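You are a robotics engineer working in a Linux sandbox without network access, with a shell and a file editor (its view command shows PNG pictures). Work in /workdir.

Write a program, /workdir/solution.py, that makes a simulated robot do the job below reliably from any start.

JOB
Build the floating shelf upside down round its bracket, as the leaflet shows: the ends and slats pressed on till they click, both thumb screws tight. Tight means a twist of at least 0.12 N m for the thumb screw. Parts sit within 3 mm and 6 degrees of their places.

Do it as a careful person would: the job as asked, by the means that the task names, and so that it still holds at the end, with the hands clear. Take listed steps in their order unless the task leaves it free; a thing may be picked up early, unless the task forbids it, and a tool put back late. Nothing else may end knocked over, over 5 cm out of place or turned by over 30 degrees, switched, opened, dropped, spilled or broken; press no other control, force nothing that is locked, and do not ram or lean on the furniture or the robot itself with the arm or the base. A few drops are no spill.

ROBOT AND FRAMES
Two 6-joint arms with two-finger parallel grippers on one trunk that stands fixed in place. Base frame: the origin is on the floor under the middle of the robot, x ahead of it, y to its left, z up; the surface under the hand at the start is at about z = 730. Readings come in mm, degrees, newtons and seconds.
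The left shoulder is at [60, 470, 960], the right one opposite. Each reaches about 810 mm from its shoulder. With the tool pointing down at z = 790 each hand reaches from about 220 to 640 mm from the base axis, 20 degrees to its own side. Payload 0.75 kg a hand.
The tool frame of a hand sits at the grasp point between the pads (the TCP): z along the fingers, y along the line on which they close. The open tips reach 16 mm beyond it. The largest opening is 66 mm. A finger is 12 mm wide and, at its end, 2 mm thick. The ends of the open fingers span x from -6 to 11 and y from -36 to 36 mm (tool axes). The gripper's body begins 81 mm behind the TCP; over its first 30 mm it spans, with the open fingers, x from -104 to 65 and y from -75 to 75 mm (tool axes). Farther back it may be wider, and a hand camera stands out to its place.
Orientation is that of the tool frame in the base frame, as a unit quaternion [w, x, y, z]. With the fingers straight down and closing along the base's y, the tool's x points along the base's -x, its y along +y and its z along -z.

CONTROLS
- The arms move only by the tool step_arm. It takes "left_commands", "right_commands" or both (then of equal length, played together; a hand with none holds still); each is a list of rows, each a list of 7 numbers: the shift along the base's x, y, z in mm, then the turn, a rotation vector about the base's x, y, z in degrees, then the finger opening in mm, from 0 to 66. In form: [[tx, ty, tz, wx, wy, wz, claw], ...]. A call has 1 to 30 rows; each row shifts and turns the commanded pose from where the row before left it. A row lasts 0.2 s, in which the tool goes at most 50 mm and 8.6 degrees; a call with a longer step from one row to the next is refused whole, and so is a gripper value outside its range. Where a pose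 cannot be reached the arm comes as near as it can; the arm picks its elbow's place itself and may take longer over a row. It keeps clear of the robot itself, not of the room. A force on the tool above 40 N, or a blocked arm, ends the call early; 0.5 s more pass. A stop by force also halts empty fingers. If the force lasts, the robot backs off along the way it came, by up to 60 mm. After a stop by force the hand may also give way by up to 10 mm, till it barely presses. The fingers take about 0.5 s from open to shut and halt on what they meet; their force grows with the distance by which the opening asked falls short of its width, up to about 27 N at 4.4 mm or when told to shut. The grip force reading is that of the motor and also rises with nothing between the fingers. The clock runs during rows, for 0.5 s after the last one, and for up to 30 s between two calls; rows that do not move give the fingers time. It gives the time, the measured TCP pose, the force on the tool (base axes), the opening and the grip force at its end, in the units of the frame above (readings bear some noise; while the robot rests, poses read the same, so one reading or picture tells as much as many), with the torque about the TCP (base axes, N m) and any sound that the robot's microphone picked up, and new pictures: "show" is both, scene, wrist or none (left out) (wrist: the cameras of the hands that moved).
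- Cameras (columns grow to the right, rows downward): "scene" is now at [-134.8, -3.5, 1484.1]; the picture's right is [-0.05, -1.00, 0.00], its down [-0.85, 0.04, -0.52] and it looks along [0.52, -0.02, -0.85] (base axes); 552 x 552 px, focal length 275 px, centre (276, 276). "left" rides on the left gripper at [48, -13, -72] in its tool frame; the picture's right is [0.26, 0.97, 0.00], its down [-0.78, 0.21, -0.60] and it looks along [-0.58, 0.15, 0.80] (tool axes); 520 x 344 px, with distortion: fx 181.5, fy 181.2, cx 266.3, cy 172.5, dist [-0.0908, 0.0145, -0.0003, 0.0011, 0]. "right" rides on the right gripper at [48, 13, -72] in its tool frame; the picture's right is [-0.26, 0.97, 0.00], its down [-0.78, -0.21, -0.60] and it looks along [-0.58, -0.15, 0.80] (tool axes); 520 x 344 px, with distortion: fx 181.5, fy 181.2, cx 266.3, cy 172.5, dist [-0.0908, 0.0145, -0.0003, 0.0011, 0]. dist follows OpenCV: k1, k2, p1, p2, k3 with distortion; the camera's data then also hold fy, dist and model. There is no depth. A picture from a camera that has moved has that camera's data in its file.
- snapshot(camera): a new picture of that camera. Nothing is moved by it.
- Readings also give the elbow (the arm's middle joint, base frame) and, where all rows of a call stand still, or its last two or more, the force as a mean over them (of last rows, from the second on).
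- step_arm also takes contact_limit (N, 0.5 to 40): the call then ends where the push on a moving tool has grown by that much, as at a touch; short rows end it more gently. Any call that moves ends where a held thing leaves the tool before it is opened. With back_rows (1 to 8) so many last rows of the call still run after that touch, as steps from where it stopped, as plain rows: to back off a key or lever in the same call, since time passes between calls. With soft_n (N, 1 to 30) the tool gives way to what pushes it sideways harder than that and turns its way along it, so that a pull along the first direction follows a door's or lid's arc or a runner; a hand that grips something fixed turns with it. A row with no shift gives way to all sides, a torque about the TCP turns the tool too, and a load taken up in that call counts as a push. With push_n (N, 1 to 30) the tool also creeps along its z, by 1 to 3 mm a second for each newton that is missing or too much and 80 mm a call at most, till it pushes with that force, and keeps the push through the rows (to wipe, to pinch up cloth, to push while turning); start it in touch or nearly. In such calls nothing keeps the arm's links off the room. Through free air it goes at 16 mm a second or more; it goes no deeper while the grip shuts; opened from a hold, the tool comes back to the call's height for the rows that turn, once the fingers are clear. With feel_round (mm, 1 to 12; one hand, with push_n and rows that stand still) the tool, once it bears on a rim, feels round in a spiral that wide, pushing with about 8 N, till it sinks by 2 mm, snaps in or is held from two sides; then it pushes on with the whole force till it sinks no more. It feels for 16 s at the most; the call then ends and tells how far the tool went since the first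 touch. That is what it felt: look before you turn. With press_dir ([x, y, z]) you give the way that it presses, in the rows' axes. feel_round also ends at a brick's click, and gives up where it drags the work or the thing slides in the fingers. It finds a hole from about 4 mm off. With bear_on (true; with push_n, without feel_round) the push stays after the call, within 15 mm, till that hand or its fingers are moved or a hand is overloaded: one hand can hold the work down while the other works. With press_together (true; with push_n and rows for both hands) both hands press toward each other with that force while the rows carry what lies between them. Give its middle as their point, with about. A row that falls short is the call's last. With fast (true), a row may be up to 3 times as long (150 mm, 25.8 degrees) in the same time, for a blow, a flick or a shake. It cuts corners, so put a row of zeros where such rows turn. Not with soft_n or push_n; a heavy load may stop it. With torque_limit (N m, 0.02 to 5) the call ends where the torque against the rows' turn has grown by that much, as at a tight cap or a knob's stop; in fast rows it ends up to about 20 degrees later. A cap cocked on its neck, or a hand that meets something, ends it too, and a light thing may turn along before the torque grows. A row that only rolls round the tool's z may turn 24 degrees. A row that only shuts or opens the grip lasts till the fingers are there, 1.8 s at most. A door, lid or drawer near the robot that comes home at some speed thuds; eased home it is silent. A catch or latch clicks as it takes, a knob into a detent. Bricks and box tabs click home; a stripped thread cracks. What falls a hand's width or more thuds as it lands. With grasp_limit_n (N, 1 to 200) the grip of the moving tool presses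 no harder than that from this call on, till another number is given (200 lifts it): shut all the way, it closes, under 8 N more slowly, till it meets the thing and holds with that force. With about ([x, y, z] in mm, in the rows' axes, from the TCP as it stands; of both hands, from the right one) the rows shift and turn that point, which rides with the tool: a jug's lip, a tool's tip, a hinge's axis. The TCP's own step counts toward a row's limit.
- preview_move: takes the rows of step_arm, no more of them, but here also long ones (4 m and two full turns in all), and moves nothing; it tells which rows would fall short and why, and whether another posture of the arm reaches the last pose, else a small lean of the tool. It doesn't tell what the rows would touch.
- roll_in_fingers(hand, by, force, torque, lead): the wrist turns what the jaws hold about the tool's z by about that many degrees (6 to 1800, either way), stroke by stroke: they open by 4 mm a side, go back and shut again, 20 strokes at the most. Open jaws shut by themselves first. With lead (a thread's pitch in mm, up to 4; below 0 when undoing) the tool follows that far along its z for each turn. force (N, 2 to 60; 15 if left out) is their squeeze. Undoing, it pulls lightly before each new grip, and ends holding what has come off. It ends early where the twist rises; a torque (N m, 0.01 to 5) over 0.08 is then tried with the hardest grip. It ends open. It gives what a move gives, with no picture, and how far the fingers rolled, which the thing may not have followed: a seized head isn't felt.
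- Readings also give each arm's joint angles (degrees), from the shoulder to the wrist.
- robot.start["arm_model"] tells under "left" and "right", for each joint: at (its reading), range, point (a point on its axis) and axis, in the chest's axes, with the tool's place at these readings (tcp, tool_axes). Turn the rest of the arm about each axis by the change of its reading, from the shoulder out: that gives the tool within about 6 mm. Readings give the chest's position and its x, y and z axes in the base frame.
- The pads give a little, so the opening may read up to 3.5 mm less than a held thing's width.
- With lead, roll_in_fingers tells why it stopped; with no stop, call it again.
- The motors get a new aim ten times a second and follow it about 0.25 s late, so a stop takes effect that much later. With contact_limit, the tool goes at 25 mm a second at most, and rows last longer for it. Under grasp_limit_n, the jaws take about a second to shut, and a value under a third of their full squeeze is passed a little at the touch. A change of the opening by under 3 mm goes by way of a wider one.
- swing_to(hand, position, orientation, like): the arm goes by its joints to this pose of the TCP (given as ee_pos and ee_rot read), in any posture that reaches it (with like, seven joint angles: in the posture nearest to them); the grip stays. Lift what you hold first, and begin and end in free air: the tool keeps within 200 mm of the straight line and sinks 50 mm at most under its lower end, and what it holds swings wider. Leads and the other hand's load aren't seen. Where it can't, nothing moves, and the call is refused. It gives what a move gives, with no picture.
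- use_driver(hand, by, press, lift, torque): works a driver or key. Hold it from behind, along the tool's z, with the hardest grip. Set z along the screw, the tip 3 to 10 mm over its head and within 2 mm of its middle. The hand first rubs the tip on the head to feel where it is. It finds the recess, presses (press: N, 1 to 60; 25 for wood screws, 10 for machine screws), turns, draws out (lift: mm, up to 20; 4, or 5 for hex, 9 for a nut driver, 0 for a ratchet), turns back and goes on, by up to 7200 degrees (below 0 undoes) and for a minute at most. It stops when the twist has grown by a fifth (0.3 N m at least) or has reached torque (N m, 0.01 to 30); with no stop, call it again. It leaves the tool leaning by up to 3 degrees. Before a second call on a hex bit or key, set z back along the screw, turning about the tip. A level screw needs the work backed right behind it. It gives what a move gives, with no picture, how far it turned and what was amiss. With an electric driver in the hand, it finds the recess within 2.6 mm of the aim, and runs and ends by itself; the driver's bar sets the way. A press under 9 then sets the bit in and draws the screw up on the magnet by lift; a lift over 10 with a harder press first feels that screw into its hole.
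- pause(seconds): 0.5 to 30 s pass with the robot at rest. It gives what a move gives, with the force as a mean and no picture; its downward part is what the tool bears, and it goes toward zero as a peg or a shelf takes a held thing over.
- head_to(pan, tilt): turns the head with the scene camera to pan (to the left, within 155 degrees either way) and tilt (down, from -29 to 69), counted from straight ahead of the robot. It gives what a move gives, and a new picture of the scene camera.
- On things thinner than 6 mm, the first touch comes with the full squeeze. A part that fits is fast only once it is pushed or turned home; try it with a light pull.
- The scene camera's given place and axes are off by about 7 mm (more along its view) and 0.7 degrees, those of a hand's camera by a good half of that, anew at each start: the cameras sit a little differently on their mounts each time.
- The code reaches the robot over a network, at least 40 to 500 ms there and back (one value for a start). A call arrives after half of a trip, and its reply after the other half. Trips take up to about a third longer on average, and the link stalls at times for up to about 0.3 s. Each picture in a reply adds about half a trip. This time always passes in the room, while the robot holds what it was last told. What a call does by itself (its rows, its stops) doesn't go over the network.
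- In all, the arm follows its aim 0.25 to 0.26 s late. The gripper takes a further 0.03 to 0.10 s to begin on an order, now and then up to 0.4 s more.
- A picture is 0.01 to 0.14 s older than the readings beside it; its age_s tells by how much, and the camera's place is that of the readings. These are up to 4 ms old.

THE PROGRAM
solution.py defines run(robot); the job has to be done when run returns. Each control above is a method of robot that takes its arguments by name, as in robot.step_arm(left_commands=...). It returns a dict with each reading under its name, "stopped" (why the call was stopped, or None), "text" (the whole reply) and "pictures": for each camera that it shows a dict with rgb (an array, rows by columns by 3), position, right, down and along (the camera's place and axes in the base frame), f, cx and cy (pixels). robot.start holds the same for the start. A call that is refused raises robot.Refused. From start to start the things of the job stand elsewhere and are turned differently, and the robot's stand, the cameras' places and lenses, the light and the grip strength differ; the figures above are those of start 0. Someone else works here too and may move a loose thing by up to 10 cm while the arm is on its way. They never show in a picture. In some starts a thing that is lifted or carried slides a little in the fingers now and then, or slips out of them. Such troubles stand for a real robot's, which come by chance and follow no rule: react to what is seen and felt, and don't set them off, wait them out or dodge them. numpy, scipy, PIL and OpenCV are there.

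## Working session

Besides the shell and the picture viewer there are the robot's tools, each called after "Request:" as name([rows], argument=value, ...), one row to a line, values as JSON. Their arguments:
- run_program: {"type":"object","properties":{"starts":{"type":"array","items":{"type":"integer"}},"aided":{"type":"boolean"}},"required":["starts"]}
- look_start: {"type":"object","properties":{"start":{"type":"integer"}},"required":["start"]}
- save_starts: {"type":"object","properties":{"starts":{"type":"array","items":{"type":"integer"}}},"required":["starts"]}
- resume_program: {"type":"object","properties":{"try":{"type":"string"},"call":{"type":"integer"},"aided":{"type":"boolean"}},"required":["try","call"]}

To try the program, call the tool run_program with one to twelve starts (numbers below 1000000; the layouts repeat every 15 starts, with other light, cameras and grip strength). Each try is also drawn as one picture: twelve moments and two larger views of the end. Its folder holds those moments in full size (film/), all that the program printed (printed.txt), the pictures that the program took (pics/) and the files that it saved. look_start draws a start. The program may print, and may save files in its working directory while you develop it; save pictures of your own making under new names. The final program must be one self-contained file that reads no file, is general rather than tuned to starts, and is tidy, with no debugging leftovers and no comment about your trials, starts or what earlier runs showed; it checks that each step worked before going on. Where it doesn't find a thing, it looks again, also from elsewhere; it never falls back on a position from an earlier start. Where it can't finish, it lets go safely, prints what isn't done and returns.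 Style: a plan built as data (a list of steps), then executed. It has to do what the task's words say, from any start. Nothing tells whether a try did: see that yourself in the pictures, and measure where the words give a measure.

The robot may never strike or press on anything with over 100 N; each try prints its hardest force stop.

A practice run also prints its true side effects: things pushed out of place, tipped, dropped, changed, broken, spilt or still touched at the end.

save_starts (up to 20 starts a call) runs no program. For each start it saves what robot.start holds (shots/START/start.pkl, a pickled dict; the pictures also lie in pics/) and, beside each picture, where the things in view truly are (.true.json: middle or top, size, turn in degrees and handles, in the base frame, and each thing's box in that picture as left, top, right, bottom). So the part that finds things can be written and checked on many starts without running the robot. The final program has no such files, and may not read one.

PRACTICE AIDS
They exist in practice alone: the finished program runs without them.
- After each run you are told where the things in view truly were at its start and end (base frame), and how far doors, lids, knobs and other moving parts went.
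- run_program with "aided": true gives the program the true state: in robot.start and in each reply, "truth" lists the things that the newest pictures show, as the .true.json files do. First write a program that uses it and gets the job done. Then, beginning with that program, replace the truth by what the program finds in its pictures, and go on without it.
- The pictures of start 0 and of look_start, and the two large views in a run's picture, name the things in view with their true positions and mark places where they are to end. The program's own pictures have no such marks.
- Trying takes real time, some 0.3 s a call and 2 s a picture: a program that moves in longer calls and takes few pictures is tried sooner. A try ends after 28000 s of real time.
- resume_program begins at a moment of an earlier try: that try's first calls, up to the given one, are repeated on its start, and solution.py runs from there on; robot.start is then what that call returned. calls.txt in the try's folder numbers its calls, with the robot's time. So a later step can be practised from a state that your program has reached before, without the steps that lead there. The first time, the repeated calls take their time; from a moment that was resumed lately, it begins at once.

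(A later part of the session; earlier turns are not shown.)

```bash
cd /workdir; cat src/g_scene.py src/h_planning.py
```

```text
# ---------------------------------------------------------------- what is known about the bench

MOUNT_SPREAD = (2, 2, 7, 0.4, 0.4, 0.4)
PINCH = shift(3.5, 0, 10)


class Part:
    """A part that lies on the bench (on nothing), is held (on an arm) or rides on the panel.

    While it is held it has a grasp, and a refuge where it can be left. Once it is seen to sit in its
    place it has a seat, and once it has clicked or is tight it is fast.
    """

    grow = -0.1

    def __init__(self, name, shape, place=np.eye(4)):
        self.name, self.shape, self.link, self.on = name, shape, Link(place), None
        self.grasp, self.refuge = None, None
        self.found, self.seat, self.fast, self.turned, self.absences = False, None, False, False, 0

    @property
    def chain(self):
        return (self.link,) if self.on is None else (self.on.link, self.link)

    @property
    def pose(self):
        return end_of(self.chain)

    @property
    def middle(self):
        return carry(self.pose, (self.shape.low + self.shape.high) / 2)

    @property
    def length(self):
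        return self.pose[:3, np.argmax(self.shape.high - self.shape.low)]

    def put(self, place, on=None):
        self.on, self.found, self.absences = on, True, 0
        self.link.value = place if on is None else inverse(on.link.value) @ place

    def lose(self):
        """Keeps the pose only as the place from which to search."""
        self.put(self.pose)
        self.found, self.seat, self.fast = False, None, False

    def level_spread(self, side, angle, height=0.0, lean=0.0):
        """A spread in the plane of the bench."""
        return seen_from(inverse(self.pose) @ shift(*self.middle), (side, side, height, lean, lean, angle))

    def loose_spread(self, size):
        """A spread for a part that is not held. A screw may lean any way."""
        return self.level_spread(size, size, 0.4 * size, size) if self.shape is SCREW else self.level_spread(size, size)

    def held_spread(self, size):
        """A spread between the fingers, where a part slides and swings more than it twists."""
        spread = np.array([size, 0.2, size, 0.4 + self.grasp.droop * size, 1.5 * size, 0.4])
        return seen_from(inverse(self.link.value) @ PINCH, spread)

    def square_to_pads(self, share=1.0):
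        """Takes a held part to lie flat and in the middle between the pads."""
        now, meant = inverse(self.link.value) @ PINCH, self.grasp.pose @ PINCH
        closing = meant[:3, 1]
        swing = np.degrees(np.cross(now[:3, 1], closing)) * (0 if self.grasp.droop else share)
        place = now[:3, 3] + closing * (closing @ (meant - now)[:3, 3]) * share
        self.link.value = PINCH @ inverse(pose(rotation_of(swing) @ now[:3, :3], place))


def fingers_of(arm):
    return [Body(FINGER, [arm.link, Link(finger_pose(side, arm.width))], 1.0) for side in (-1, 1)]


class Bench:
    """The arms, the board and the parts."""

    def __init__(self, robot):
        self.robot, self.random, self.surveyed, self.target = robot, np.random.default_rng(0), False, None
        self.kit = [Part(name, shape) for name, shape, count in KIT for _ in range(count)]
        self.board, self.panel = Part("board", BOARD), self.kit[0]
        self.left, self.right = self.arms = [Arm(robot, hand) for hand in SIDES]
        self.left.other, self.right.other = self.right, self.left

    @property
    def parts(self):
        return [part for part in self.kit if part.found and (self.panel.found or part.on is not self.panel)]

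    @property
    def bodies(self):
        return [self.board, *self.parts] if self.board.found else []

    def missing(self, name=None):
        return [part for part in self.kit if not part.found and name in (None, part.name)]

    def loose(self, name=None):
        """The parts that are still to be taken."""
        return [part for part in self.parts if part is not self.panel and part.seat is None
                and not isinstance(part.on, Arm) and name in (None, part.name)]

    def part_in(self, seat):
        return next((part for part in self.kit if part.seat is seat), None)

    def view(self, arm):
        picture = self.robot.snapshot(camera=arm.hand)["pictures"][arm.hand]
        fingers = fingers_of(arm) + (fingers_of(arm.other) if arm.other.held else [])
        return View(picture, [arm.link, arm.mount], self.bodies, fingers)

    def calibrate_camera(self, arm):
        """Finds where the camera sits on the hand, from the edges of the fingers."""
        views = []
        for opening in (10, 30, FULL_OPENING):
            arm.grip(opening)
            views.append(self.view(arm))
            views[-1].bodies = views[-1].fingers
        Fit(views, None, {arm.mount: MOUNT_SPREAD}).seek().refine((2.0, 1.3, 0.8))

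    def look(self, arm, sought=None, view=None):
        """Corrects the arm and the parts by a new picture. Sought parts (part: spread) may be far off."""
        view, sought = view or self.view(arm), sought or {}
        spreads = {arm.link: arm.spread()}
        spreads.update({part.link: part.level_spread(0.5, 0.4) for part in self.parts if part.on is None})
        spreads.update({part.link: spread for part, spread in sought.items()})
        if arm.held:
            self.check_hold(view, arm.held)
        fit = Fit([view], [body for body in self.bodies if body is not arm.held], spreads)
        if norm(spreads[arm.link][3:]).max() > 0.4:
            fit.seek([arm.link], [body for body in fit.bodies if body not in sought])
        for part in sought:
            fit.seek([part.link], [body for body in self.bodies if part.link in body.chain])
        arm.learn(fit.refine().doubt(arm.link))
        self.count_absences(view)
        return view

    def count_absences(self, view):
        """Counts for each loose part the pictures in a row that should show it well and do not."""
        for part in self.loose():
            if norm(part.middle - view.pose[:3, 3]) < 300:
                share, count = agreement([view], part)
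                if count > 0.15 * len(part.shape.points):
                    part.absences = 0 if share > 0.42 else part.absences + (share < 0.3)

    @staticmethod
    def check_hold(view, part):
        """Follows a part in the fingers, and takes it to have slid only if that fits clearly better."""
        part.square_to_pads(0.5)
        before = part.link.value
        Fit([view], [part], {part.link: part.held_spread(0.25)}).refine()
        kept, score = part.link.value, agreement([view], part)[0]
        part.link.value = before
        Fit([view], [part], {part.link: part.held_spread(2.5)}).seek()
        Fit([view], [part], {part.link: part.held_spread(0.4)}).refine()
        if agreement([view], part)[0] < score + 0.05:
            part.link.value = kept

    def check(self, arm, part, size=1.3):
        """Looks at a part, and takes it to have been pushed far only if that fits clearly better."""
        view = self.look(arm, {part: part.loose_spread(size)})
        kept, score = part.link.value, agreement([view], part)[0]
        Fit([view], [part], {part.link: part.level_spread(9, 3)}).seek().refine()
        if agreement([view], part)[0] < score + 0.06:
            part.link.value = kept
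        else:
            view = self.look(arm, {part: part.loose_spread(1.3)})
        share, count = agreement([view], part)
        if share < 0.36 and count > 0.1 * len(part.shape.points):
            part.lose()
            raise Trouble(f"the {part.name} is not where it was")
# ---------------------------------------------------------------- grasps, reach and room

LEAFLET_X = 262.0


def finger_points():
    """Points on a finger's skin, in the finger's own axes."""
    points = []
    for back in (0, 2, 4, 7, 10, 14, 19, 25, 32, 40, 49, 59):
        for share in np.linspace(0, 1, 4 + back // 10):
            x = -1.5 - 0.36 * back + share * (10 + 0.56 * back)
            outer = 2 + (0.22 + 0.22 * share) * back
            points += [(x, 16.3 - back, out) for out in np.linspace(0.08 * back, outer, 2 + back // 14)]
    return np.array(points)


def box_points(box, spacing):
    ticks = [np.linspace(low, high, int((high - low) / spacing) + 2) for low, high in zip(box[::2], box[1::2])]
    points = np.array(list(itertools.product(*ticks)))
    return points[(np.isclose(points, box[::2]) | np.isclose(points, box[1::2])).any(1)]


FINGER_POINTS = finger_points()
HAND_BOXES = [(-104, 65, -75, 75, -125, -81), (30, 68, -34, 34, -81, -62)]
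HAND_SHAPE, HAND_POINTS = Shape(HAND_BOXES), np.concatenate([box_points(box, 18) for box in HAND_BOXES])
IN_THE_AIR = np.array([pose(matrix, (380, 0, 950)) for matrix in Rotation.random(2500, random_state=0).as_matrix()])
STAND_OFF = 130.0


def hand_points(opening):
    return np.concatenate([carry(finger_pose(side, opening), FINGER_POINTS) for side in (-1, 1)] + [HAND_POINTS])


class Grasp:
    """A pose of the tool in a part's axes, the width that it holds, and how unwelcome it is."""

    def __init__(self, place, width, cost, droop=0.0, within=2.0):
        self.pose, self.width, self.cost, self.droop, self.within = place, width, cost, droop, within


def grasps(closing, width, spots, approach, angles, **traits):
    """Grasps at some spots (x, y, z, cost), coming from a fan of directions round the closing axis."""
    result = []
    for (*spot, cost), angle, side in itertools.product(spots, angles, (1, -1)):
        along = rotation_of(closing * angle) @ approach
        axes = np.stack([np.cross(closing * side, along), closing * side, along], 1)
        result.append(Grasp(pose(axes, spot) @ inverse(PINCH), width, cost + (angle / 30) ** 2, **traits))
    return result


def flat_grasps(shape, height, places):
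    """Grasps across the height of a part that lies on either side."""
    return [grasp for side in (1, -1) for grasp in grasps(
        Z, height, [(x, side * (over - shape.high[1]), height / 2, abs(x) / 40 + over / 4) for x in places for over in (8, 10)],
        -side * Y, (0, -12, 12, -24, 24))]


FAN = (0, -10, 10, -18, 18, -25, 25, -30, 30, -35, 35)
ROUND = ring(0, 0, 0, 1, 12)[:6]
GRASPS = {
    RIB: grasps(Y, 12, [(x, 0, z, z > 25) for x in (-19, 19) for z in (22, 28)], -Z, FAN)
    + flat_grasps(RIB, 37, (-24, 24)),
    END: grasps(Y, 14, [(x, 0, z, z > 20) for x in (-22, 22) for z in (18, 24)], -Z, FAN)
    + flat_grasps(END, 32, (-14, 14)),
    SPAR: grasps(Y, 12, [(x, 0, z, abs(x) / 30 + (z > 20)) for x in (-85, -30, 30, 85) for z in (18, 24)], -Z, FAN)
    + flat_grasps(SPAR, 32, (-85, -30, 30, 85)),
    BRACKET: grasps(X, 4, [(-48, y, 17, abs(y) / 15) for y in (-20, 20)], -Z, FAN, droop=0.6),
    SLAT: grasps(Y, 55, [(x, 0, 8.5, abs(x) / 20) for x in (-30, 0, 30)], -Z, FAN[:5], droop=0.3, within=1.2),
    SCREW: [grasp for closing in ROUND for grasp in
            grasps(closing, 22.4, [(0, 0, 27.5, 0), (0, 0, 30, 1)], -Z, (0, -15, 15, -28, 28, -38, 38, -48, 48))
            + grasps(closing, 5, [(0, 0, 9, 0)], Z, (0, -18, 18, -33, 33))],
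    PANEL: grasps(X, 8, [(56, y, 36, abs(y) / 100) for y in range(-150, 151, 50)], -Z, FAN)
    + grasps(Y, 47.3, [(x, y, z, 2) for x in (-36, 0) for y in (-30, 30) for z in (12.5, 13.8)], -Z, FAN),
}
GRASPS[DRILLED] = GRASPS[SLAT]


def alike(shape, place):
    """The poses in which a shape looks the same as in this one."""
    return [place @ turn(Z, angle) for angle in range(0, 360, {SCREW: 30, BRACKET: 360}.get(shape, 180))]


def strain(arm, tool):
    """How near a pose, or each of a stack, is to the limits of an arm: infinite beyond them."""
    joints = arm.joints_for(tool)
    cost = (np.maximum(75 - joints[..., 2], 0) / 22) ** 2 + (np.maximum(40 - joints[..., 4], 0) / 15) ** 2
    return np.where(((joints > EASY_LOW) & (joints < EASY_HIGH)).all(-1), cost, np.inf)


def room(bench, points, *apart):
    """How far some points stay from the table, the leaflet and the things on the bench."""
    result = points[:, 2].min() - TABLE_Z
    if bench.board:
        result = min(result, LEAFLET_X - carry(inverse(bench.board.pose), points)[:, 0].max())
    points = points[points[:, 2] < TABLE_Z + 130]
    for body in bench.bodies if len(points) else ():
        if body not in apart and not isinstance(getattr(body, "on", None), Arm):
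            result = min(result, body.shape.clearance(carry(inverse(body.pose), points)).min())
    return result


def opening_for(bench, tool, width, *apart):
    """The opening that leaves the most room on both sides of the fingers, and that room."""
    openings = np.unique(np.minimum(width + np.array([5, 8, 11, 15]), FULL_OPENING))
    rooms = [min(room(bench, carry(tool, hand_points(o)), *apart), (o - width) / 2) for o in openings]
    best = np.argmax(np.round(rooms) + (openings - width) / 100)
    return openings[best], rooms[best]


class Stop:
    """A pose at which a part is to be taken or left, and what each grasp costs each arm there."""

    def __init__(self, bench, part, place, weight=0.5, lift=0.0):
        self.bench, self.part, self.place, self.lift, self.rooms = bench, part, place, lift, {}
        self.tools = place @ np.array([grasp.pose for grasp in GRASPS[part.shape]])
        self.costs = np.array([weight * strain(arm, self.tools) for arm in bench.arms])
        self.costs[:, tilt(self.tools) < 127] = np.inf

    def extra(self, _, index):
        """What a grasp costs besides, for lack of room. This takes long to work out."""
        if index not in self.rooms:
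            apart = [] if self.part is self.bench.panel else [self.part]
            width = GRASPS[self.part.shape][index].width
            free = opening_for(self.bench, moved(self.tools[index], Z * self.lift), width, *apart)[1]
            self.rooms[index] = np.inf if free < 0.3 else 2 / free
        return self.rooms[index]


def hands_apart(still, width, moving, opening):
    """How far a hand that comes to a pose along its fingers stays from one that holds still."""
    points = np.concatenate([carry(inverse(still) @ moving @ shift(z=-back), hand_points(opening)) for back in (0, 25)])
    fingers = min(FINGER.clearance(carry(inverse(finger_pose(side, width)), points)).min() for side in (-1, 1))
    return min(fingers, HAND_SHAPE.clearance(points).min() - 18)


class Passing:
    """Stands for a stop at which one hand takes a part that it then passes to the other, turned over."""

    def __init__(self, stop):
        self.stop, self.bench, self.part, self.place, self.ways = stop, stop.bench, stop.part, stop.place, {}
        self.givers = [list(itertools.islice(ranked(stop, side), 12)) for side in (1, 0)]
        self.costs = np.array([np.full(len(stop.tools), givers[0][0] + 4 if givers else np.inf) for givers in self.givers])

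    def extra(self, side, index):
        if (side, index) not in self.ways:
            taker, taken, best = self.bench.arms[side], GRASPS[self.part.shape][index], (np.inf,)
            for cost, given in self.givers[side]:
                cost -= self.givers[side][0][0]
                if cost < best[0] and given.pose[:3, 2] @ taken.pose[:3, 2] < 0.1:
                    apart = min(hands_apart(a.pose, a.width, b.pose, b.width + 16) for a, b in ((given, taken), (taken, given)))
                    if apart > 4 and cost + 12 / apart < best[0]:
                        awkward, place = meeting_place((taker.other, given), (taker, taken))
                        best = min(best, (cost + 12 / apart + awkward, given, place), key=lambda way: way[0])
            self.ways[side, index] = best
        return self.ways[side, index][0]


def meeting_place(*holds):
    """The cost and the pose of a part in the air where both arms hold it most easily, each from its side."""
    middle = np.mean([(grasp.pose @ PINCH)[:3, 3] for _, grasp in holds], 0)
    places, costs = IN_THE_AIR @ shift(*-middle), 0
    for arm, grasp in holds:
        tools = places @ grasp.pose
        costs = costs + 0.5 * strain(arm, tools) + 0.1 * strain(arm, tools @ shift(z=-STAND_OFF))
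        costs = costs + 2 * (1 + tools[:, 1, 2] * SIDES[arm.hand]) + (abs(arm.joints_for(tools)[:, 3]) / 120) ** 4
    best = np.nan_to_num(costs, nan=np.inf, posinf=np.inf).argmin()
    return np.nan_to_num(costs[best], nan=np.inf, posinf=np.inf), places[best]


def ranked(stop, side):
    """The grasps that an arm can use at a stop, each with its cost, roughly the best first."""
    choices = GRASPS[stop.part.shape]
    costs = stop.costs[side] + [grasp.cost for grasp in choices]
    usable = [k for k in np.argsort(costs)[:np.isfinite(costs).sum()] if np.isfinite(stop.extra(side, k))]
    return sorted(((costs[k] + stop.extra(side, k), choices[k]) for k in usable), key=lambda choice: choice[0])


Leg = collections.namedtuple("Leg", "cost arm grasp start goal", defaults=(None,) * 4)


def cheapest(legs):
    return min(legs, key=lambda leg: leg.cost, default=Leg(np.inf))


def best_leg(start, goal, limit=np.inf):
    """The best arm and grasp with which to carry a part from one stop to another."""
    choices = GRASPS[start.part.shape]
    costs, best = start.costs + goal.costs + [grasp.cost for grasp in choices], Leg(np.inf)
    for side, index in zip(*np.unravel_index(np.argsort(costs, None), costs.shape)):
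        cost = costs[side, index]
        if cost >= min(best.cost, limit):
            break
        for stop in (goal, start):
            cost += stop.extra(side, index) if cost < min(best.cost, limit) else 0
        if cost < min(best.cost, limit):
            best = Leg(cost, start.bench.arms[side], choices[index], start, goal)
    return best


def bushes(bench):
    """The empty bushes of the seated slat, as poses in the panel's axes."""
    taken = [part.pose[:2, 3] for part in bench.parts if part.shape is SCREW]
    return [part.link.value @ shift(x, 0, 6) for part in bench.parts if part.shape is DRILLED and part.fast for x in ARMS
            if all(norm(carry(part.pose, (x, 0, 6))[:2] - place) > 20 for place in taken)]


def resting_places(bench, part):
    """Upright poses in which a part may be left: a screw in a hole, and the bracket on its rail."""
    board = bench.board.pose
    if part.shape is SCREW:
        holes = [board @ shift(*hole) @ shift(z=-BLOCK_DEPTH) for hole in BLOCK_HOLES]
        holes += [bench.panel.pose @ bush @ shift(z=-THREAD_START) for bush in bushes(bench)]
        return np.array([place for hole in holes for place in alike(SCREW, hole)])
    if part.shape is BRACKET:
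        return board @ np.array([shift(x, y) for x in (-104, -98) for y in range(-45, 46, 9)])
    headings = np.array([turn(Z, angle) for angle in range(0, 360, 15)])
    places = np.array([shift(x, y) for x in range(-160, 161, 16) for y in range(-384, 385, 16)])[:, None] @ headings
    reach = abs(places[..., :2, :2] @ part.shape.corners[:, :2].T + places[..., :2, 3:]).max(-1)
    return board @ places[(reach < (172, 397)).all(-1)]


def free_spots(bench, part, keep_out):
    """Poses in which a part may be left with room round it, each with a cost for being tight."""
    places, upright = resting_places(bench, part), part.shape not in (SCREW, BRACKET)
    places = places[bench.random.permutation(len(places))[:8000]]
    rim = box_points((*np.c_[part.shape.low, part.shape.high][:2].ravel(), 4, 4.1), 14) if upright else part.shape.points[::3]
    points = places[:, None, :3, 3] + rim @ places[:, :3, :3].transpose(0, 2, 1)
    obstacles = [other for other in bench.parts if other is not part and (part.shape is not SCREW or other in bench.loose())]
    obstacles += keep_out + [Body(Shape(FITTINGS), bench.board.chain)] * upright
    free = np.full(len(places), 60.0)
    for body in obstacles:
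        free = np.minimum(free, body.shape.clearance(carry(inverse(body.pose), points.reshape(-1, 3))).reshape(len(places), -1).min(1))
    return [(25 / left, place) for left, place in zip(free, places) if left > (7 if upright else 1.5)]


def best_detour(start, keep_out, onward=()):
    """The best leg to a free spot. Its cost includes that of going on from there to one of some stops."""
    bench, part, options = start.bench, start.part, []
    own = np.array([grasp.cost for grasp in GRASPS[part.shape]])
    for cost, place in free_spots(bench, part, keep_out)[:1200]:
        stop, cost = Stop(bench, part, place), cost + norm(place[:3, 3] - start.place[:3, 3]) / 300
        later = min(((stop.costs + goal.costs + own).min() for goal in onward), default=0)
        options.append((cost + later + (start.costs + stop.costs + own).min(), cost, stop))
    best = Leg(np.inf)
    for tried, (least, cost, stop) in enumerate(sorted(options, key=lambda option: option[0])):
        if least >= best.cost - 0.5 or (tried > 50 and best.arm) or tried > 400:
            break
        leg = best_leg(start, stop, best.cost - cost)
        if leg.arm:
            cost += leg.cost
            cost += cheapest(best_leg(stop, goal, best.cost - cost) for goal in onward).cost if onward else 0
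            best = cheapest([best, leg._replace(cost=cost)])
    return best


def travel(bench, arm, target, within=4.0):
    """Takes an arm through free air to a pose, in the lowest arc that clears everything."""
    goal = arm.joints_for(target)
    if np.isnan(goal).any():
        raise Trouble(f"the {arm.hand} arm does not reach")
    points = hand_points(max(arm.width, arm.opening))[::3]
    if arm.held:
        points = np.r_[points, carry(arm.held.link.value, arm.held.shape.points[::4])]
    least = min(room(bench, carry(arm.pose, points)) - 2, room(bench, carry(target, points)) - 2, 18)
    shares = np.linspace(0, 1, 61)[:, None]
    for rise in (0, 3, 6, 10, 15, 22):
        along = ((shares - 0.12) / 0.76).clip(0, 1) if rise else shares
        arc = np.minimum(np.minimum(shares, 1 - shares) / 0.12, 1)
        path = arm.joints + (goal - arm.joints) * along - arc * (0, rise, 0, 0, -rise, 0)
        tools = [arm.true_pose(joints) for joints in path]
        if room(bench, np.concatenate([carry(tool, points) for tool in tools[2:-2:2]])) > least:
            break
    steps = np.array([gap(a, b) for a, b in zip(tools, tools[1:])])
    way = np.r_[0, np.cumsum(np.maximum(norm(steps[:, :3]) / (30 if arm.held else 42), norm(steps[:, 3:]) / 8))]
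    count = int(way[-1] + 2)
    ticks = np.interp(np.arange(1, count + 1), [0, 1, count - 1, count], [0, 0.5, count - 1.5, count - 1])
    rows = np.array([np.interp(ticks * way[-1] / (count - 1), way, column) for column in path.T]).T
    arm.follow(list(rows), rest=1)
    arm.go(target, within)


def park(bench, arm):
    place = shift(270, 500 * SIDES[arm.hand], 960) @ DOWN
    if arm.miss(place) > 60:
        travel(bench, arm, place, 30)
```

```bash
cd /workdir; cat src/i1_finding.py src/i2_looking.py
```

```text
# ---------------------------------------------------------------- finding things anywhere on the bench

BINS = 12
UPRIGHT, FLAT, HEADLONG = np.eye(4), turn(X, 90), turn(X, 180)
SCREW_LEANS = [UPRIGHT, HEADLONG] + [turn(Z, way) @ turn(Y, lean) for lean in (20, 42, 96, 120)
                                     for way in range(0, 360, 45)]
KNOB = np.array([0, 0, 25.5])
# How each part may rest, and on what heights.
RESTS = {
    PANEL: [(UPRIGHT, BOARD_Z)],
    BRACKET: [(UPRIGHT, BOARD_Z), (turn(Y, 4.9), BOARD_Z), (turn(Y, 4.9), TABLE_Z)],
    SLAT: [(UPRIGHT, BOARD_Z + 12), (UPRIGHT, BOARD_Z)],
    **{shape: list(itertools.product((UPRIGHT, FLAT), (BOARD_Z, TABLE_Z, BOARD_Z + 10))) for shape in (SPAR, END, RIB)},
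}
RESTS[DRILLED] = RESTS[SLAT]
SHADES = {RIB: (0.85, 9), SPAR: (0.85, 9), END: (0, 0.65), SLAT: (0, 0.8), DRILLED: (0, 0.8)}


def resting(shape, face, level=0.0):
    """The pose of a shape that rests on a face, with its middle over the origin."""
    points = carry(face, shape.corners)
    low, high = points.min(0), points.max(0)
    return shift(*-(low + high)[:2] / 2, level - low[2]) @ face


def top_marks(shape, place, count=56):
    """Points on a shape's upper level edges, and the headings of those edges."""
    points, steps = carry(place, shape.points), shape.steps @ place[:3, :3].T
    eye = carry(inverse(place), place[:3, 3] + (1, 2, 5000))
    keep = (abs(steps[:, 2]) < 0.3) & ~shape.hides(eye, carry(inverse(place), points + Z), 0.5)
    points, steps, owners = points[keep], steps[keep], shape.owners[keep]
    worth = np.cumsum(1 / (1 + np.bincount(owners)[owners] * EDGE_STEP / (2 * EDGE_WORTH)))
    chosen = np.searchsorted(worth, (np.arange(count) + 0.5) * worth[-1] / count)
    return points[chosen], np.degrees(np.arctan2(steps[chosen, 1], steps[chosen, 0]))


def stray_edges(view):
    """Which pixels are free of the fingers, and the edges in them that no known body accounts for."""
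    free = np.ones(view.rgb.shape[:2], np.uint8)
    for finger in view.fingers:
        for hull in FINGER.hulls:
            outline_pixels = cv2.convexHull(view.pixels(carry(finger.pose, hull)).clip(-2000, 2000).astype(np.int32))
            cv2.fillConvexPoly(free, outline_pixels, 0)
    free = cv2.erode(free, np.ones((7, 7), np.uint8))
    along_x, along_y, scale = view.slopes
    slopes = np.stack([along_x, along_y], -1) * scale[..., None, None]
    edges = cv2.Canny(*np.int16(1000 * np.moveaxis(slopes, -1, 0)), 12, 24, L2gradient=True) * free
    for marks in gather([view], None, 1, 3):
        for pixel in marks.pixels.round().astype(int):
            cv2.circle(edges, tuple(pixel), 2, 0, -1)
    rows, columns = np.nonzero(edges)
    slopes, pixels = slopes[rows, columns], np.c_[columns, rows]
    normals = unit(slopes[np.arange(len(slopes)), norm(slopes).argmax(1)])
    contrast = (slopes ** 2).sum((1, 2))
    return free, view.rays(pixels), view.rays(pixels + normals[:, ::-1] * (-1, 1)), contrast / (contrast + 0.045 ** 2)


class Chart:
    """What some views show, laid out on level planes over an area (x0, x1, y0, y1)."""

    def __init__(self, views, area, step):
        self.views, self.step, self.layers = views, step, {}
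        self.grid = np.stack(np.meshgrid(np.arange(*area[:2], step), np.arange(*area[2:], step), indexing="ij"), -1)
        self.edges = [stray_edges(view) for view in views]

    def lay_out(self, view, image, z):
        points = carry(inverse(view.pose), np.dstack([self.grid, np.full(self.grid.shape[:2], z)]))
        pixels = np.where(points[..., 2:] > 0.3 * norm(points)[..., None], view.project(points), -9)
        return cv2.remap(image.astype(np.float32), pixels.astype(np.float32), None, cv2.INTER_LINEAR)

    def worth(self, z):
        """How much each view counts at each place: nothing behind the fingers, and little far away."""
        result = [self.lay_out(view, free, z) / (1 + (norm(self.grid - view.pose[:2, 3]) / (view.pose[2, 3] - z)) ** 4)
                  for view, (free, *_) in zip(self.views, self.edges)]
        return result / (sum(result) + 0.3 * np.max(result, 0) + 0.05)

    def weights(self):
        return self.worth(BOARD_Z + 20)

    def layer(self, z):
        """For each heading, how well the views agree that an edge runs at this height."""
        z = 3 * round(z / 3)
        if z not in self.layers:
            total = np.zeros((*self.grid.shape[:2], BINS), np.float32)
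            for view, weight, (_, rays, beside, strength) in zip(self.views, self.weights, self.edges):
                eye = view.pose[:3, 3]
                here, near = [eye[:2] + r[:, :2] * (z - eye[2]) / np.minimum(r[:, 2:], -0.01) for r in (rays, beside)]
                cells = ((here - self.grid[0, 0]) / self.step).round().astype(int)
                inside = ((cells >= 0) & (cells < total.shape[:2])).all(1)
                headings = np.arctan2(*(near - here).T[::-1])[inside] / np.pi * BINS
                found = np.zeros_like(total)
                for rounded in (np.floor, np.ceil):
                    np.maximum.at(found, (*cells[inside].T, rounded(headings).astype(int) % BINS), strength[inside])
                total += cv2.dilate(found, np.ones((3, 3), np.uint8)) * weight[..., None]
            total = cv2.GaussianBlur(total, (0, 0), 0.7) - 0.7 * cv2.blur(total, (15, 15))
            self.layers[z] = np.ascontiguousarray(np.moveaxis(total, 2, 0))
        return self.layers[z]

    def peaks(self, scores, count):
        tops = (scores == cv2.dilate(scores, np.ones((7, 7), np.uint8))) & (scores > 0)
        return [tuple(cell) for cell in np.argwhere(tops)[np.argsort(-scores[tops])[:count]]]

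    def matches(self, shape, place, angles, allowed, count):
        """The best scores and poses for a shape that is turned about the vertical and shifted."""
        points, headings = top_marks(shape, place)
        layers, size = [self.layer(z) for z in points[:, 2]], np.array(allowed.shape)
        best, turned = np.zeros(size, np.float32), np.zeros(size)
        first, last = np.argwhere(allowed).min(0), np.argwhere(allowed).max(0) + 1
        for angle in angles:
            total = np.zeros(size, np.float32)
            offsets = (carry(turn(Z, angle), points)[:, :2] / self.step).round().astype(int)
            lows, highs = np.maximum(-offsets, first), np.minimum(size - offsets, last)
            ways = ((headings + angle) / 180 * BINS).round().astype(int) % BINS
            for layer, way, (i, j), (a, b), (c, d) in zip(layers, ways, offsets.tolist(), lows.tolist(), highs.tolist()):
                if c > a and d > b:
                    total[a:c, b:d] += layer[way, a + i:c + i, b + j:d + j]
            turned[total > best] = angle
            np.maximum(best, total, out=best)
        best *= allowed / np.float32(len(points))
        return [(best[cell], shift(*self.grid[cell]) @ turn(Z, turned[cell]) @ place) for cell in self.peaks(best, count)]

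    def brass(self, count):
        """The best scores and places for a brass knob."""
        heights, found = np.arange(TABLE_Z + 6, TABLE_Z + 80, 6), []
        red, green, blue = np.moveaxis(np.log([cv2.GaussianBlur(view.rgb.astype(np.float32), (0, 0), 1) + 8
                                               for view in self.views]), 3, 0)
        for z in heights:
            total = 0
            for view, tint, weight in zip(self.views, 1.8 * green - blue - 0.8 * red, self.worth(z)):
                tint = cv2.GaussianBlur(self.lay_out(view, tint, z), (0, 0), 4 / self.step)
                spots = cv2.morphologyEx(tint, cv2.MORPH_TOPHAT, np.ones((int(34 / self.step) | 1,) * 2, np.uint8))
                round_it = np.zeros((int(44 / self.step) | 1,) * 2, np.uint8)
                cv2.circle(round_it, (len(round_it) // 2,) * 2, len(round_it) // 2, 1)
                total = total + weight * np.minimum(spots, tint - cv2.dilate(tint, round_it)).clip(0, 0.3)
            found.append(total)
        best, level = np.max(found, 0).astype(np.float32), np.argmax(found, 0)
        best[level == len(heights) - 1] = 0
        return [(best[cell], np.r_[self.grid[cell], heights[level[cell]]]) for cell in self.peaks(best, count)]


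def floor_under(bench, spots):
    """The height of the table, the board or the panel under each of some spots."""
    result = np.full(spots.shape[:-1], TABLE_Z)
    for body, top in ((bench.board, 0), (bench.panel, 10)):
        local = carry(inverse(body.pose), np.concatenate([spots, result[..., None]], -1))
        result[(abs(local[..., :2]) < body.shape.high[:2]).all(-1) & body.found] = BOARD_Z + top
    return result


def overlap(part, others):
    """The share of a part's outline that lies well inside other things. A screw may stand in a hole."""
    points = carry(part.pose, part.shape.points[part.shape.points[:, 2] > (20 if part.shape is SCREW else -1)])
    inside = [other.shape.clearance(carry(inverse(other.pose), points)) < -2.5 for other in others]
    near = [other.shape is not BOARD and norm(other.middle - part.middle) < 12 for other in others]
    return max(np.any([points[:, 2] < TABLE_Z - 4, *inside], 0).mean(), any(near))


def nearest_views(views, point, count=5):
    seeing = [view for view in views if view.sees(point + np.array([[0, 0, 22.0]]), border=12)[0]]
    return sorted(seeing, key=lambda view: norm(view.pose[:3, 3] - point))[:count]


def try_out(views, part, spread):
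    """Fits a part that the views do not yet hold, and tells how well they bear it out."""
    views = [copy.copy(view) for view in views]
    for view in views:
        view.bodies = [*view.bodies, part]
    Fit(views, [part], {part.link: part.level_spread(*spread)}).seek(rounds=4, tries=400).refine()
    share, count = agreement(views, part)
    return share * count / (count + 8)


def wrong_shade(views, part):
    """By how much a part's upper side, against the whole picture, is too light or too dark for its kind."""
    top = max((carry(part.pose, hull) for hull in part.shape.hulls), key=lambda hull: np.ptp(hull, axis=0).max())
    points, ratios = (top + 2 * top.mean(0)) / 3, []
    for view in views:
        columns, rows = view.pixels(points).round().clip(0, view.size - 1).astype(int).T
        ratios.append(np.median(view.rgb[rows, columns].mean(1)) / np.percentile(view.rgb.mean(2), 70))
    return abs(np.median(ratios) - np.clip(np.median(ratios), *SHADES.get(part.shape, (0, 9))))


def guesses(bench, chart, kind):
    """Fitted poses that a missing part may have in a chart, as parts, each with its score."""
    shape, count, floor = kind.shape, len(bench.missing(kind.name)), floor_under(bench, chart.grid)
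    matches, found = [], []
    for face, level in RESTS[shape]:
        allowed = abs(floor - level) < (13 if level > BOARD_Z + 10 else 1)
        if allowed.any():
            whole_turn = face is FLAT or shape in (BRACKET, PANEL)
            angles = range(0, 360 if whole_turn else 180, 2 if np.ptp(shape.corners) > 200 else 4)
            matches += chart.matches(shape, resting(shape, face, level), angles, allowed, count + 2)
    for match, place in sorted(matches, key=lambda match: -match[0])[:2 * count + 2]:
        part = Part(kind.name, shape, place)
        views = nearest_views(chart.views, part.middle)
        if views:
            at_rest, place = try_out(views, part, (2, 2)), part.pose
            free = try_out(views, part, (1, 1, 2.5, 3))
            if free < at_rest + 0.1 or part.middle[2] < carry(place, shape.corners)[:, 2].mean() + 4:
                part.put(place)
            score = (at_rest + free) / 2 + match - 0.4 - wrong_shade(views, part) + 0.1 * (shape is DRILLED)
            found.append((score, part))
            NOTE(kind.name, match, part.middle, at_rest, free, wrong_shade(views, part), score, tilt(part.pose))
    return found


def chart_of(bench, views, area):
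    """A chart of what the views show besides the things that are known."""
    for view in views:
        view.bodies = [body for body in bench.bodies if not isinstance(body.on, Arm)] + view.fingers
    return Chart(views, area, 2.5)


def find_parts(bench, views, area):
    """Takes up the missing parts that the views show well, and gives names and places that are in doubt."""
    doubts = []
    for shapes in ((PANEL,), (BRACKET, DRILLED, SLAT, SPAR), (END, RIB)):
        kinds = {part.name: part for part in bench.missing() if part.shape in shapes}
        chart = chart_of(bench, views, area) if kinds else None
        found = [guess for kind in kinds.values() for guess in guesses(bench, chart, kind)]
        for score, guess in sorted(found, key=lambda guess: -guess[0]):
            if bench.missing(guess.name) and overlap(guess, bench.bodies) < 0.1:
                if score > (0.35 if guess.shape is PANEL else 0.5):
                    bench.missing(guess.name)[0].put(guess.pose)
                    say('found', guess.name, score, guess.middle, tilt(guess.pose))
                elif score > 0.25:
                    doubts.append((guess.name, guess.middle))
    if bench.missing("thumb screw"):
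        doubts += [("thumb screw", knob) for knob in knobs(bench, chart_of(bench, views, area))[:6]]
    return doubts


def knobs(bench, chart):
    """The places of brass things that are neither a known screw nor a bush, the likeliest first."""
    known = [carry(part.pose, KNOB) for part in bench.parts if part.shape is SCREW]
    known += [carry(part.pose, (x, 0, 6)) for part in bench.parts if part.shape is DRILLED and not part.fast for x in ARMS]
    return [knob for tint, knob in chart.brass(12)
            if tint > 0.05 and all(norm((knob - place)[:2]) > 16 for place in known)]


def find_screw(bench, views, point):
    """Takes up a screw that some close views show near a point, whichever way it leans."""
    for knob in knobs(bench, chart_of(bench, views, around(point, 60)))[:1]:
        trials = [Part("thumb screw", SCREW, shift(*knob) @ lean @ shift(*-KNOB)) for lean in SCREW_LEANS]
        trials = [trial for trial in trials if carry(trial.pose, SCREW.corners)[:, 2].min() > TABLE_Z - 8]
        scores = [try_out(views, trial, (2, 8, 2.5, 8)) - overlap(trial, bench.bodies) for trial in trials]
        for k in np.argsort(scores)[-4:]:
            scores[k] = try_out(views, trials[k], (1, 4, 1.5, 4)) - overlap(trials[k], bench.bodies)
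        say('screw', knob, [(round(scores[k], 2), int(tilt(trials[k].pose))) for k in np.argsort(scores)[::-1][:6]])
        if max(scores, default=0) > 0.5:
            bench.missing("thumb screw")[0].put(trials[np.argmax(scores)].pose)


def around(point, reach):
    return np.add.outer(point[:2], (-reach, reach)).ravel()
# ---------------------------------------------------------------- where to look from

STATIONS = list(itertools.product((-170, -10, 160), (-300, -90, 140, 340), [20]))
SURVEYED = (-250, 260, -440, 470, 0, 0)


def look_from(bench, arm, point, dislike, distance=200.0, slope=50.0, ahead=48.0):
    """Takes a hand to where its camera sees a point, and tells whether the arm reaches any such place.

    Dislike gives a cost for each level direction of view. The line of sight falls at about that slope,
    and lies that many degrees ahead of the fingers.
    """
    azimuths, slopes = np.array(list(itertools.product(range(0, 360, 15), range(40, 100, 10)))).T
    tools = np.array([turn(Z, a) @ turn(Y, s + ahead - 90) @ DOWN for a, s in zip(azimuths, slopes)])
    tools[:, :3, 3] = point - tools[:, :3, :3] @ (arm.mount.value[:3, 3] + distance * rotation_of(-ahead * Y) @ Z)
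    directions = np.c_[np.cos(np.radians(azimuths)), np.sin(np.radians(azimuths)), 0 * azimuths]
    costs = (0.3 * strain(arm, tools) + dislike(directions) + ((slopes - slope) / 25) ** 2
             + np.nan_to_num(norm(arm.joints_for(tools) - arm.joints)) / 200)
    for k in np.argsort(costs)[:np.isfinite(costs).sum()]:
        points = carry(tools[k], hand_points(FULL_OPENING))
        if room(bench, points) > 20 and points[:, 2].min() > BOARD_Z + 55:
            park(bench, arm.other)
            arm.opening = FULL_OPENING
            travel(bench, arm, tools[k], 15)
            return True
    return False


def not_along(direction):
    """Dislikes looking along a direction."""
    return lambda directions: 4 * (directions @ direction) ** 2


def toward(direction):
    """Likes looking in a direction."""
    return lambda directions: -3 * directions @ direction


def arm_near(bench, point):
    return bench.left if point[1] > 0 else bench.right


def find_board(bench):
    """Finds the board and the panel with the head's camera, which is turned elsewhere if it fails."""
    board, panel = bench.board, bench.panel
    board.found = False
    for arm in bench.arms:
        park(bench, arm)
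        arm.pin_command()
    if panel.found:
        bench.left.call("head_to", pan=bench.random.uniform(-20, 20), tilt=bench.random.uniform(50, 65))
    picture = bench.robot.snapshot(camera="scene")["pictures"]["scene"]
    view = View(picture, [Link(camera_reading(picture))], [])
    chart = Chart([view], (150, 900, -800, 800), 4)
    anywhere = np.ones(chart.grid.shape[:2], bool)
    panel.put(chart.matches(PANEL, shift(z=BOARD_Z), range(0, 360, 2), anywhere, 1)[0][1])
    under = (abs(chart.grid - panel.pose[:2, 3]) < (150, 250)).all(-1)
    board.put(chart.matches(STOCKED, shift(z=BOARD_Z), range(-25, 26), under, 1)[0][1])
    view.bodies = [Body(STOCKED, board.chain), panel]
    Fit([view], None, {body.link: (4, 4, 0, 0, 0, 1) for body in (board, panel)}).seek().refine()
    say('scene', board.pose[:3, 3], heading(board.pose), panel.pose[:3, 3], agreement([view], panel))
    if agreement([view], panel)[0] < 0.5:
        raise Trouble("the head's camera does not show the panel")


def calibrate(bench, arm):
    """Has a hand find its camera's place, and then its own from three pictures of the panel."""
    side, shots, board, panel = SIDES[arm.hand], [], bench.board, bench.panel
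    for way, aside in ((-side * Y, 60), (unit(X - side * Y), 130), (X, 60)):
        point = carry(panel.pose, (-40, aside * side, 0)) + bench.random.uniform(-15, 15, 3)
        if look_from(bench, arm, point, toward(way), 250, 60, 30):
            if not shots:
                bench.calibrate_camera(arm)
            shots.append((arm.joints, arm.link, bench.view(arm)))
    before = board.link.value, panel.link.value
    for order in itertools.permutations(shots):
        arm.forget()
        board.link.value, panel.link.value = before
        for arm.joints, arm.link, view in order:
            arm.link.value = arm.true_pose(arm.joints)
            bench.look(arm, {board: board.level_spread(3, 0.7)}, view)
        arm.read(arm.reply)
        if min((agreement([view], panel)[0] for *_, view in shots), default=0) > 0.55:
            return
    raise Trouble(f"the {arm.hand} hand's pictures do not fit the panel")


def get_bearings(bench):
    """Finds the board and the panel, and how wrong each arm's readings are."""
    find_board(bench)
    for arm in bench.arms:
        calibrate(bench, arm)
    bench.surveyed = True


def overview(bench):
    """Pictures from above the whole board, never twice from the same places."""
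    views, stations = [], carry(bench.board.pose, STATIONS + bench.random.uniform(-20, 20, np.shape(STATIONS)))
    for arm in sorted(bench.arms, key=lambda arm: abs(arm.pose[1, 3])):
        points = [point for point in stations if arm_near(bench, point) is arm]
        while points:
            point = points.pop(np.argmin(norm(points - arm.pose[:3, 3])))
            if look_from(bench, arm, point, not_along(Y), 260, 75, 15):
                views.append(bench.look(arm))
    return views


def close_ups(bench, point, distance):
    """Pictures of a point from three sides."""
    arm, ways = arm_near(bench, point), ring(0, 0, 0, 1, 3) @ rotation_of(Z * bench.random.uniform(0, 120))
    return [bench.look(arm) for way in ways if look_from(bench, arm, point, toward(way), distance, 55, 27)]


def search(bench, views, area):
    """Takes up the missing parts that some views show, after a closer look where they leave a doubt."""
    for name, point in find_parts(bench, views, area) if views else ():
        if bench.missing(name) and all(norm(part.middle - point) > 20 for part in bench.loose()):
            views = close_ups(bench, point, 180 if name == "thumb screw" else 230)
            if views and name == "thumb screw":
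                find_screw(bench, views, point)
            elif views:
                find_parts(bench, views, around(point, 220))


def find_missing(bench):
    """Looks for each missing part round the place where it was last seen, and then all over the bench."""
    for part in bench.missing():
        if not part.found and part.pose[:3, 3].any():
            point = np.r_[part.middle[:2], BOARD_Z + 15]
            search(bench, close_ups(bench, point, 270), around(point, 260))
    if bench.missing():
        points = carry(bench.board.pose, corners(SURVEYED))
        search(bench, overview(bench), np.c_[points.min(0), points.max(0)][:2].ravel())
    if bench.missing():
        raise Trouble("not found: " + ", ".join(part.name for part in bench.missing()))
```

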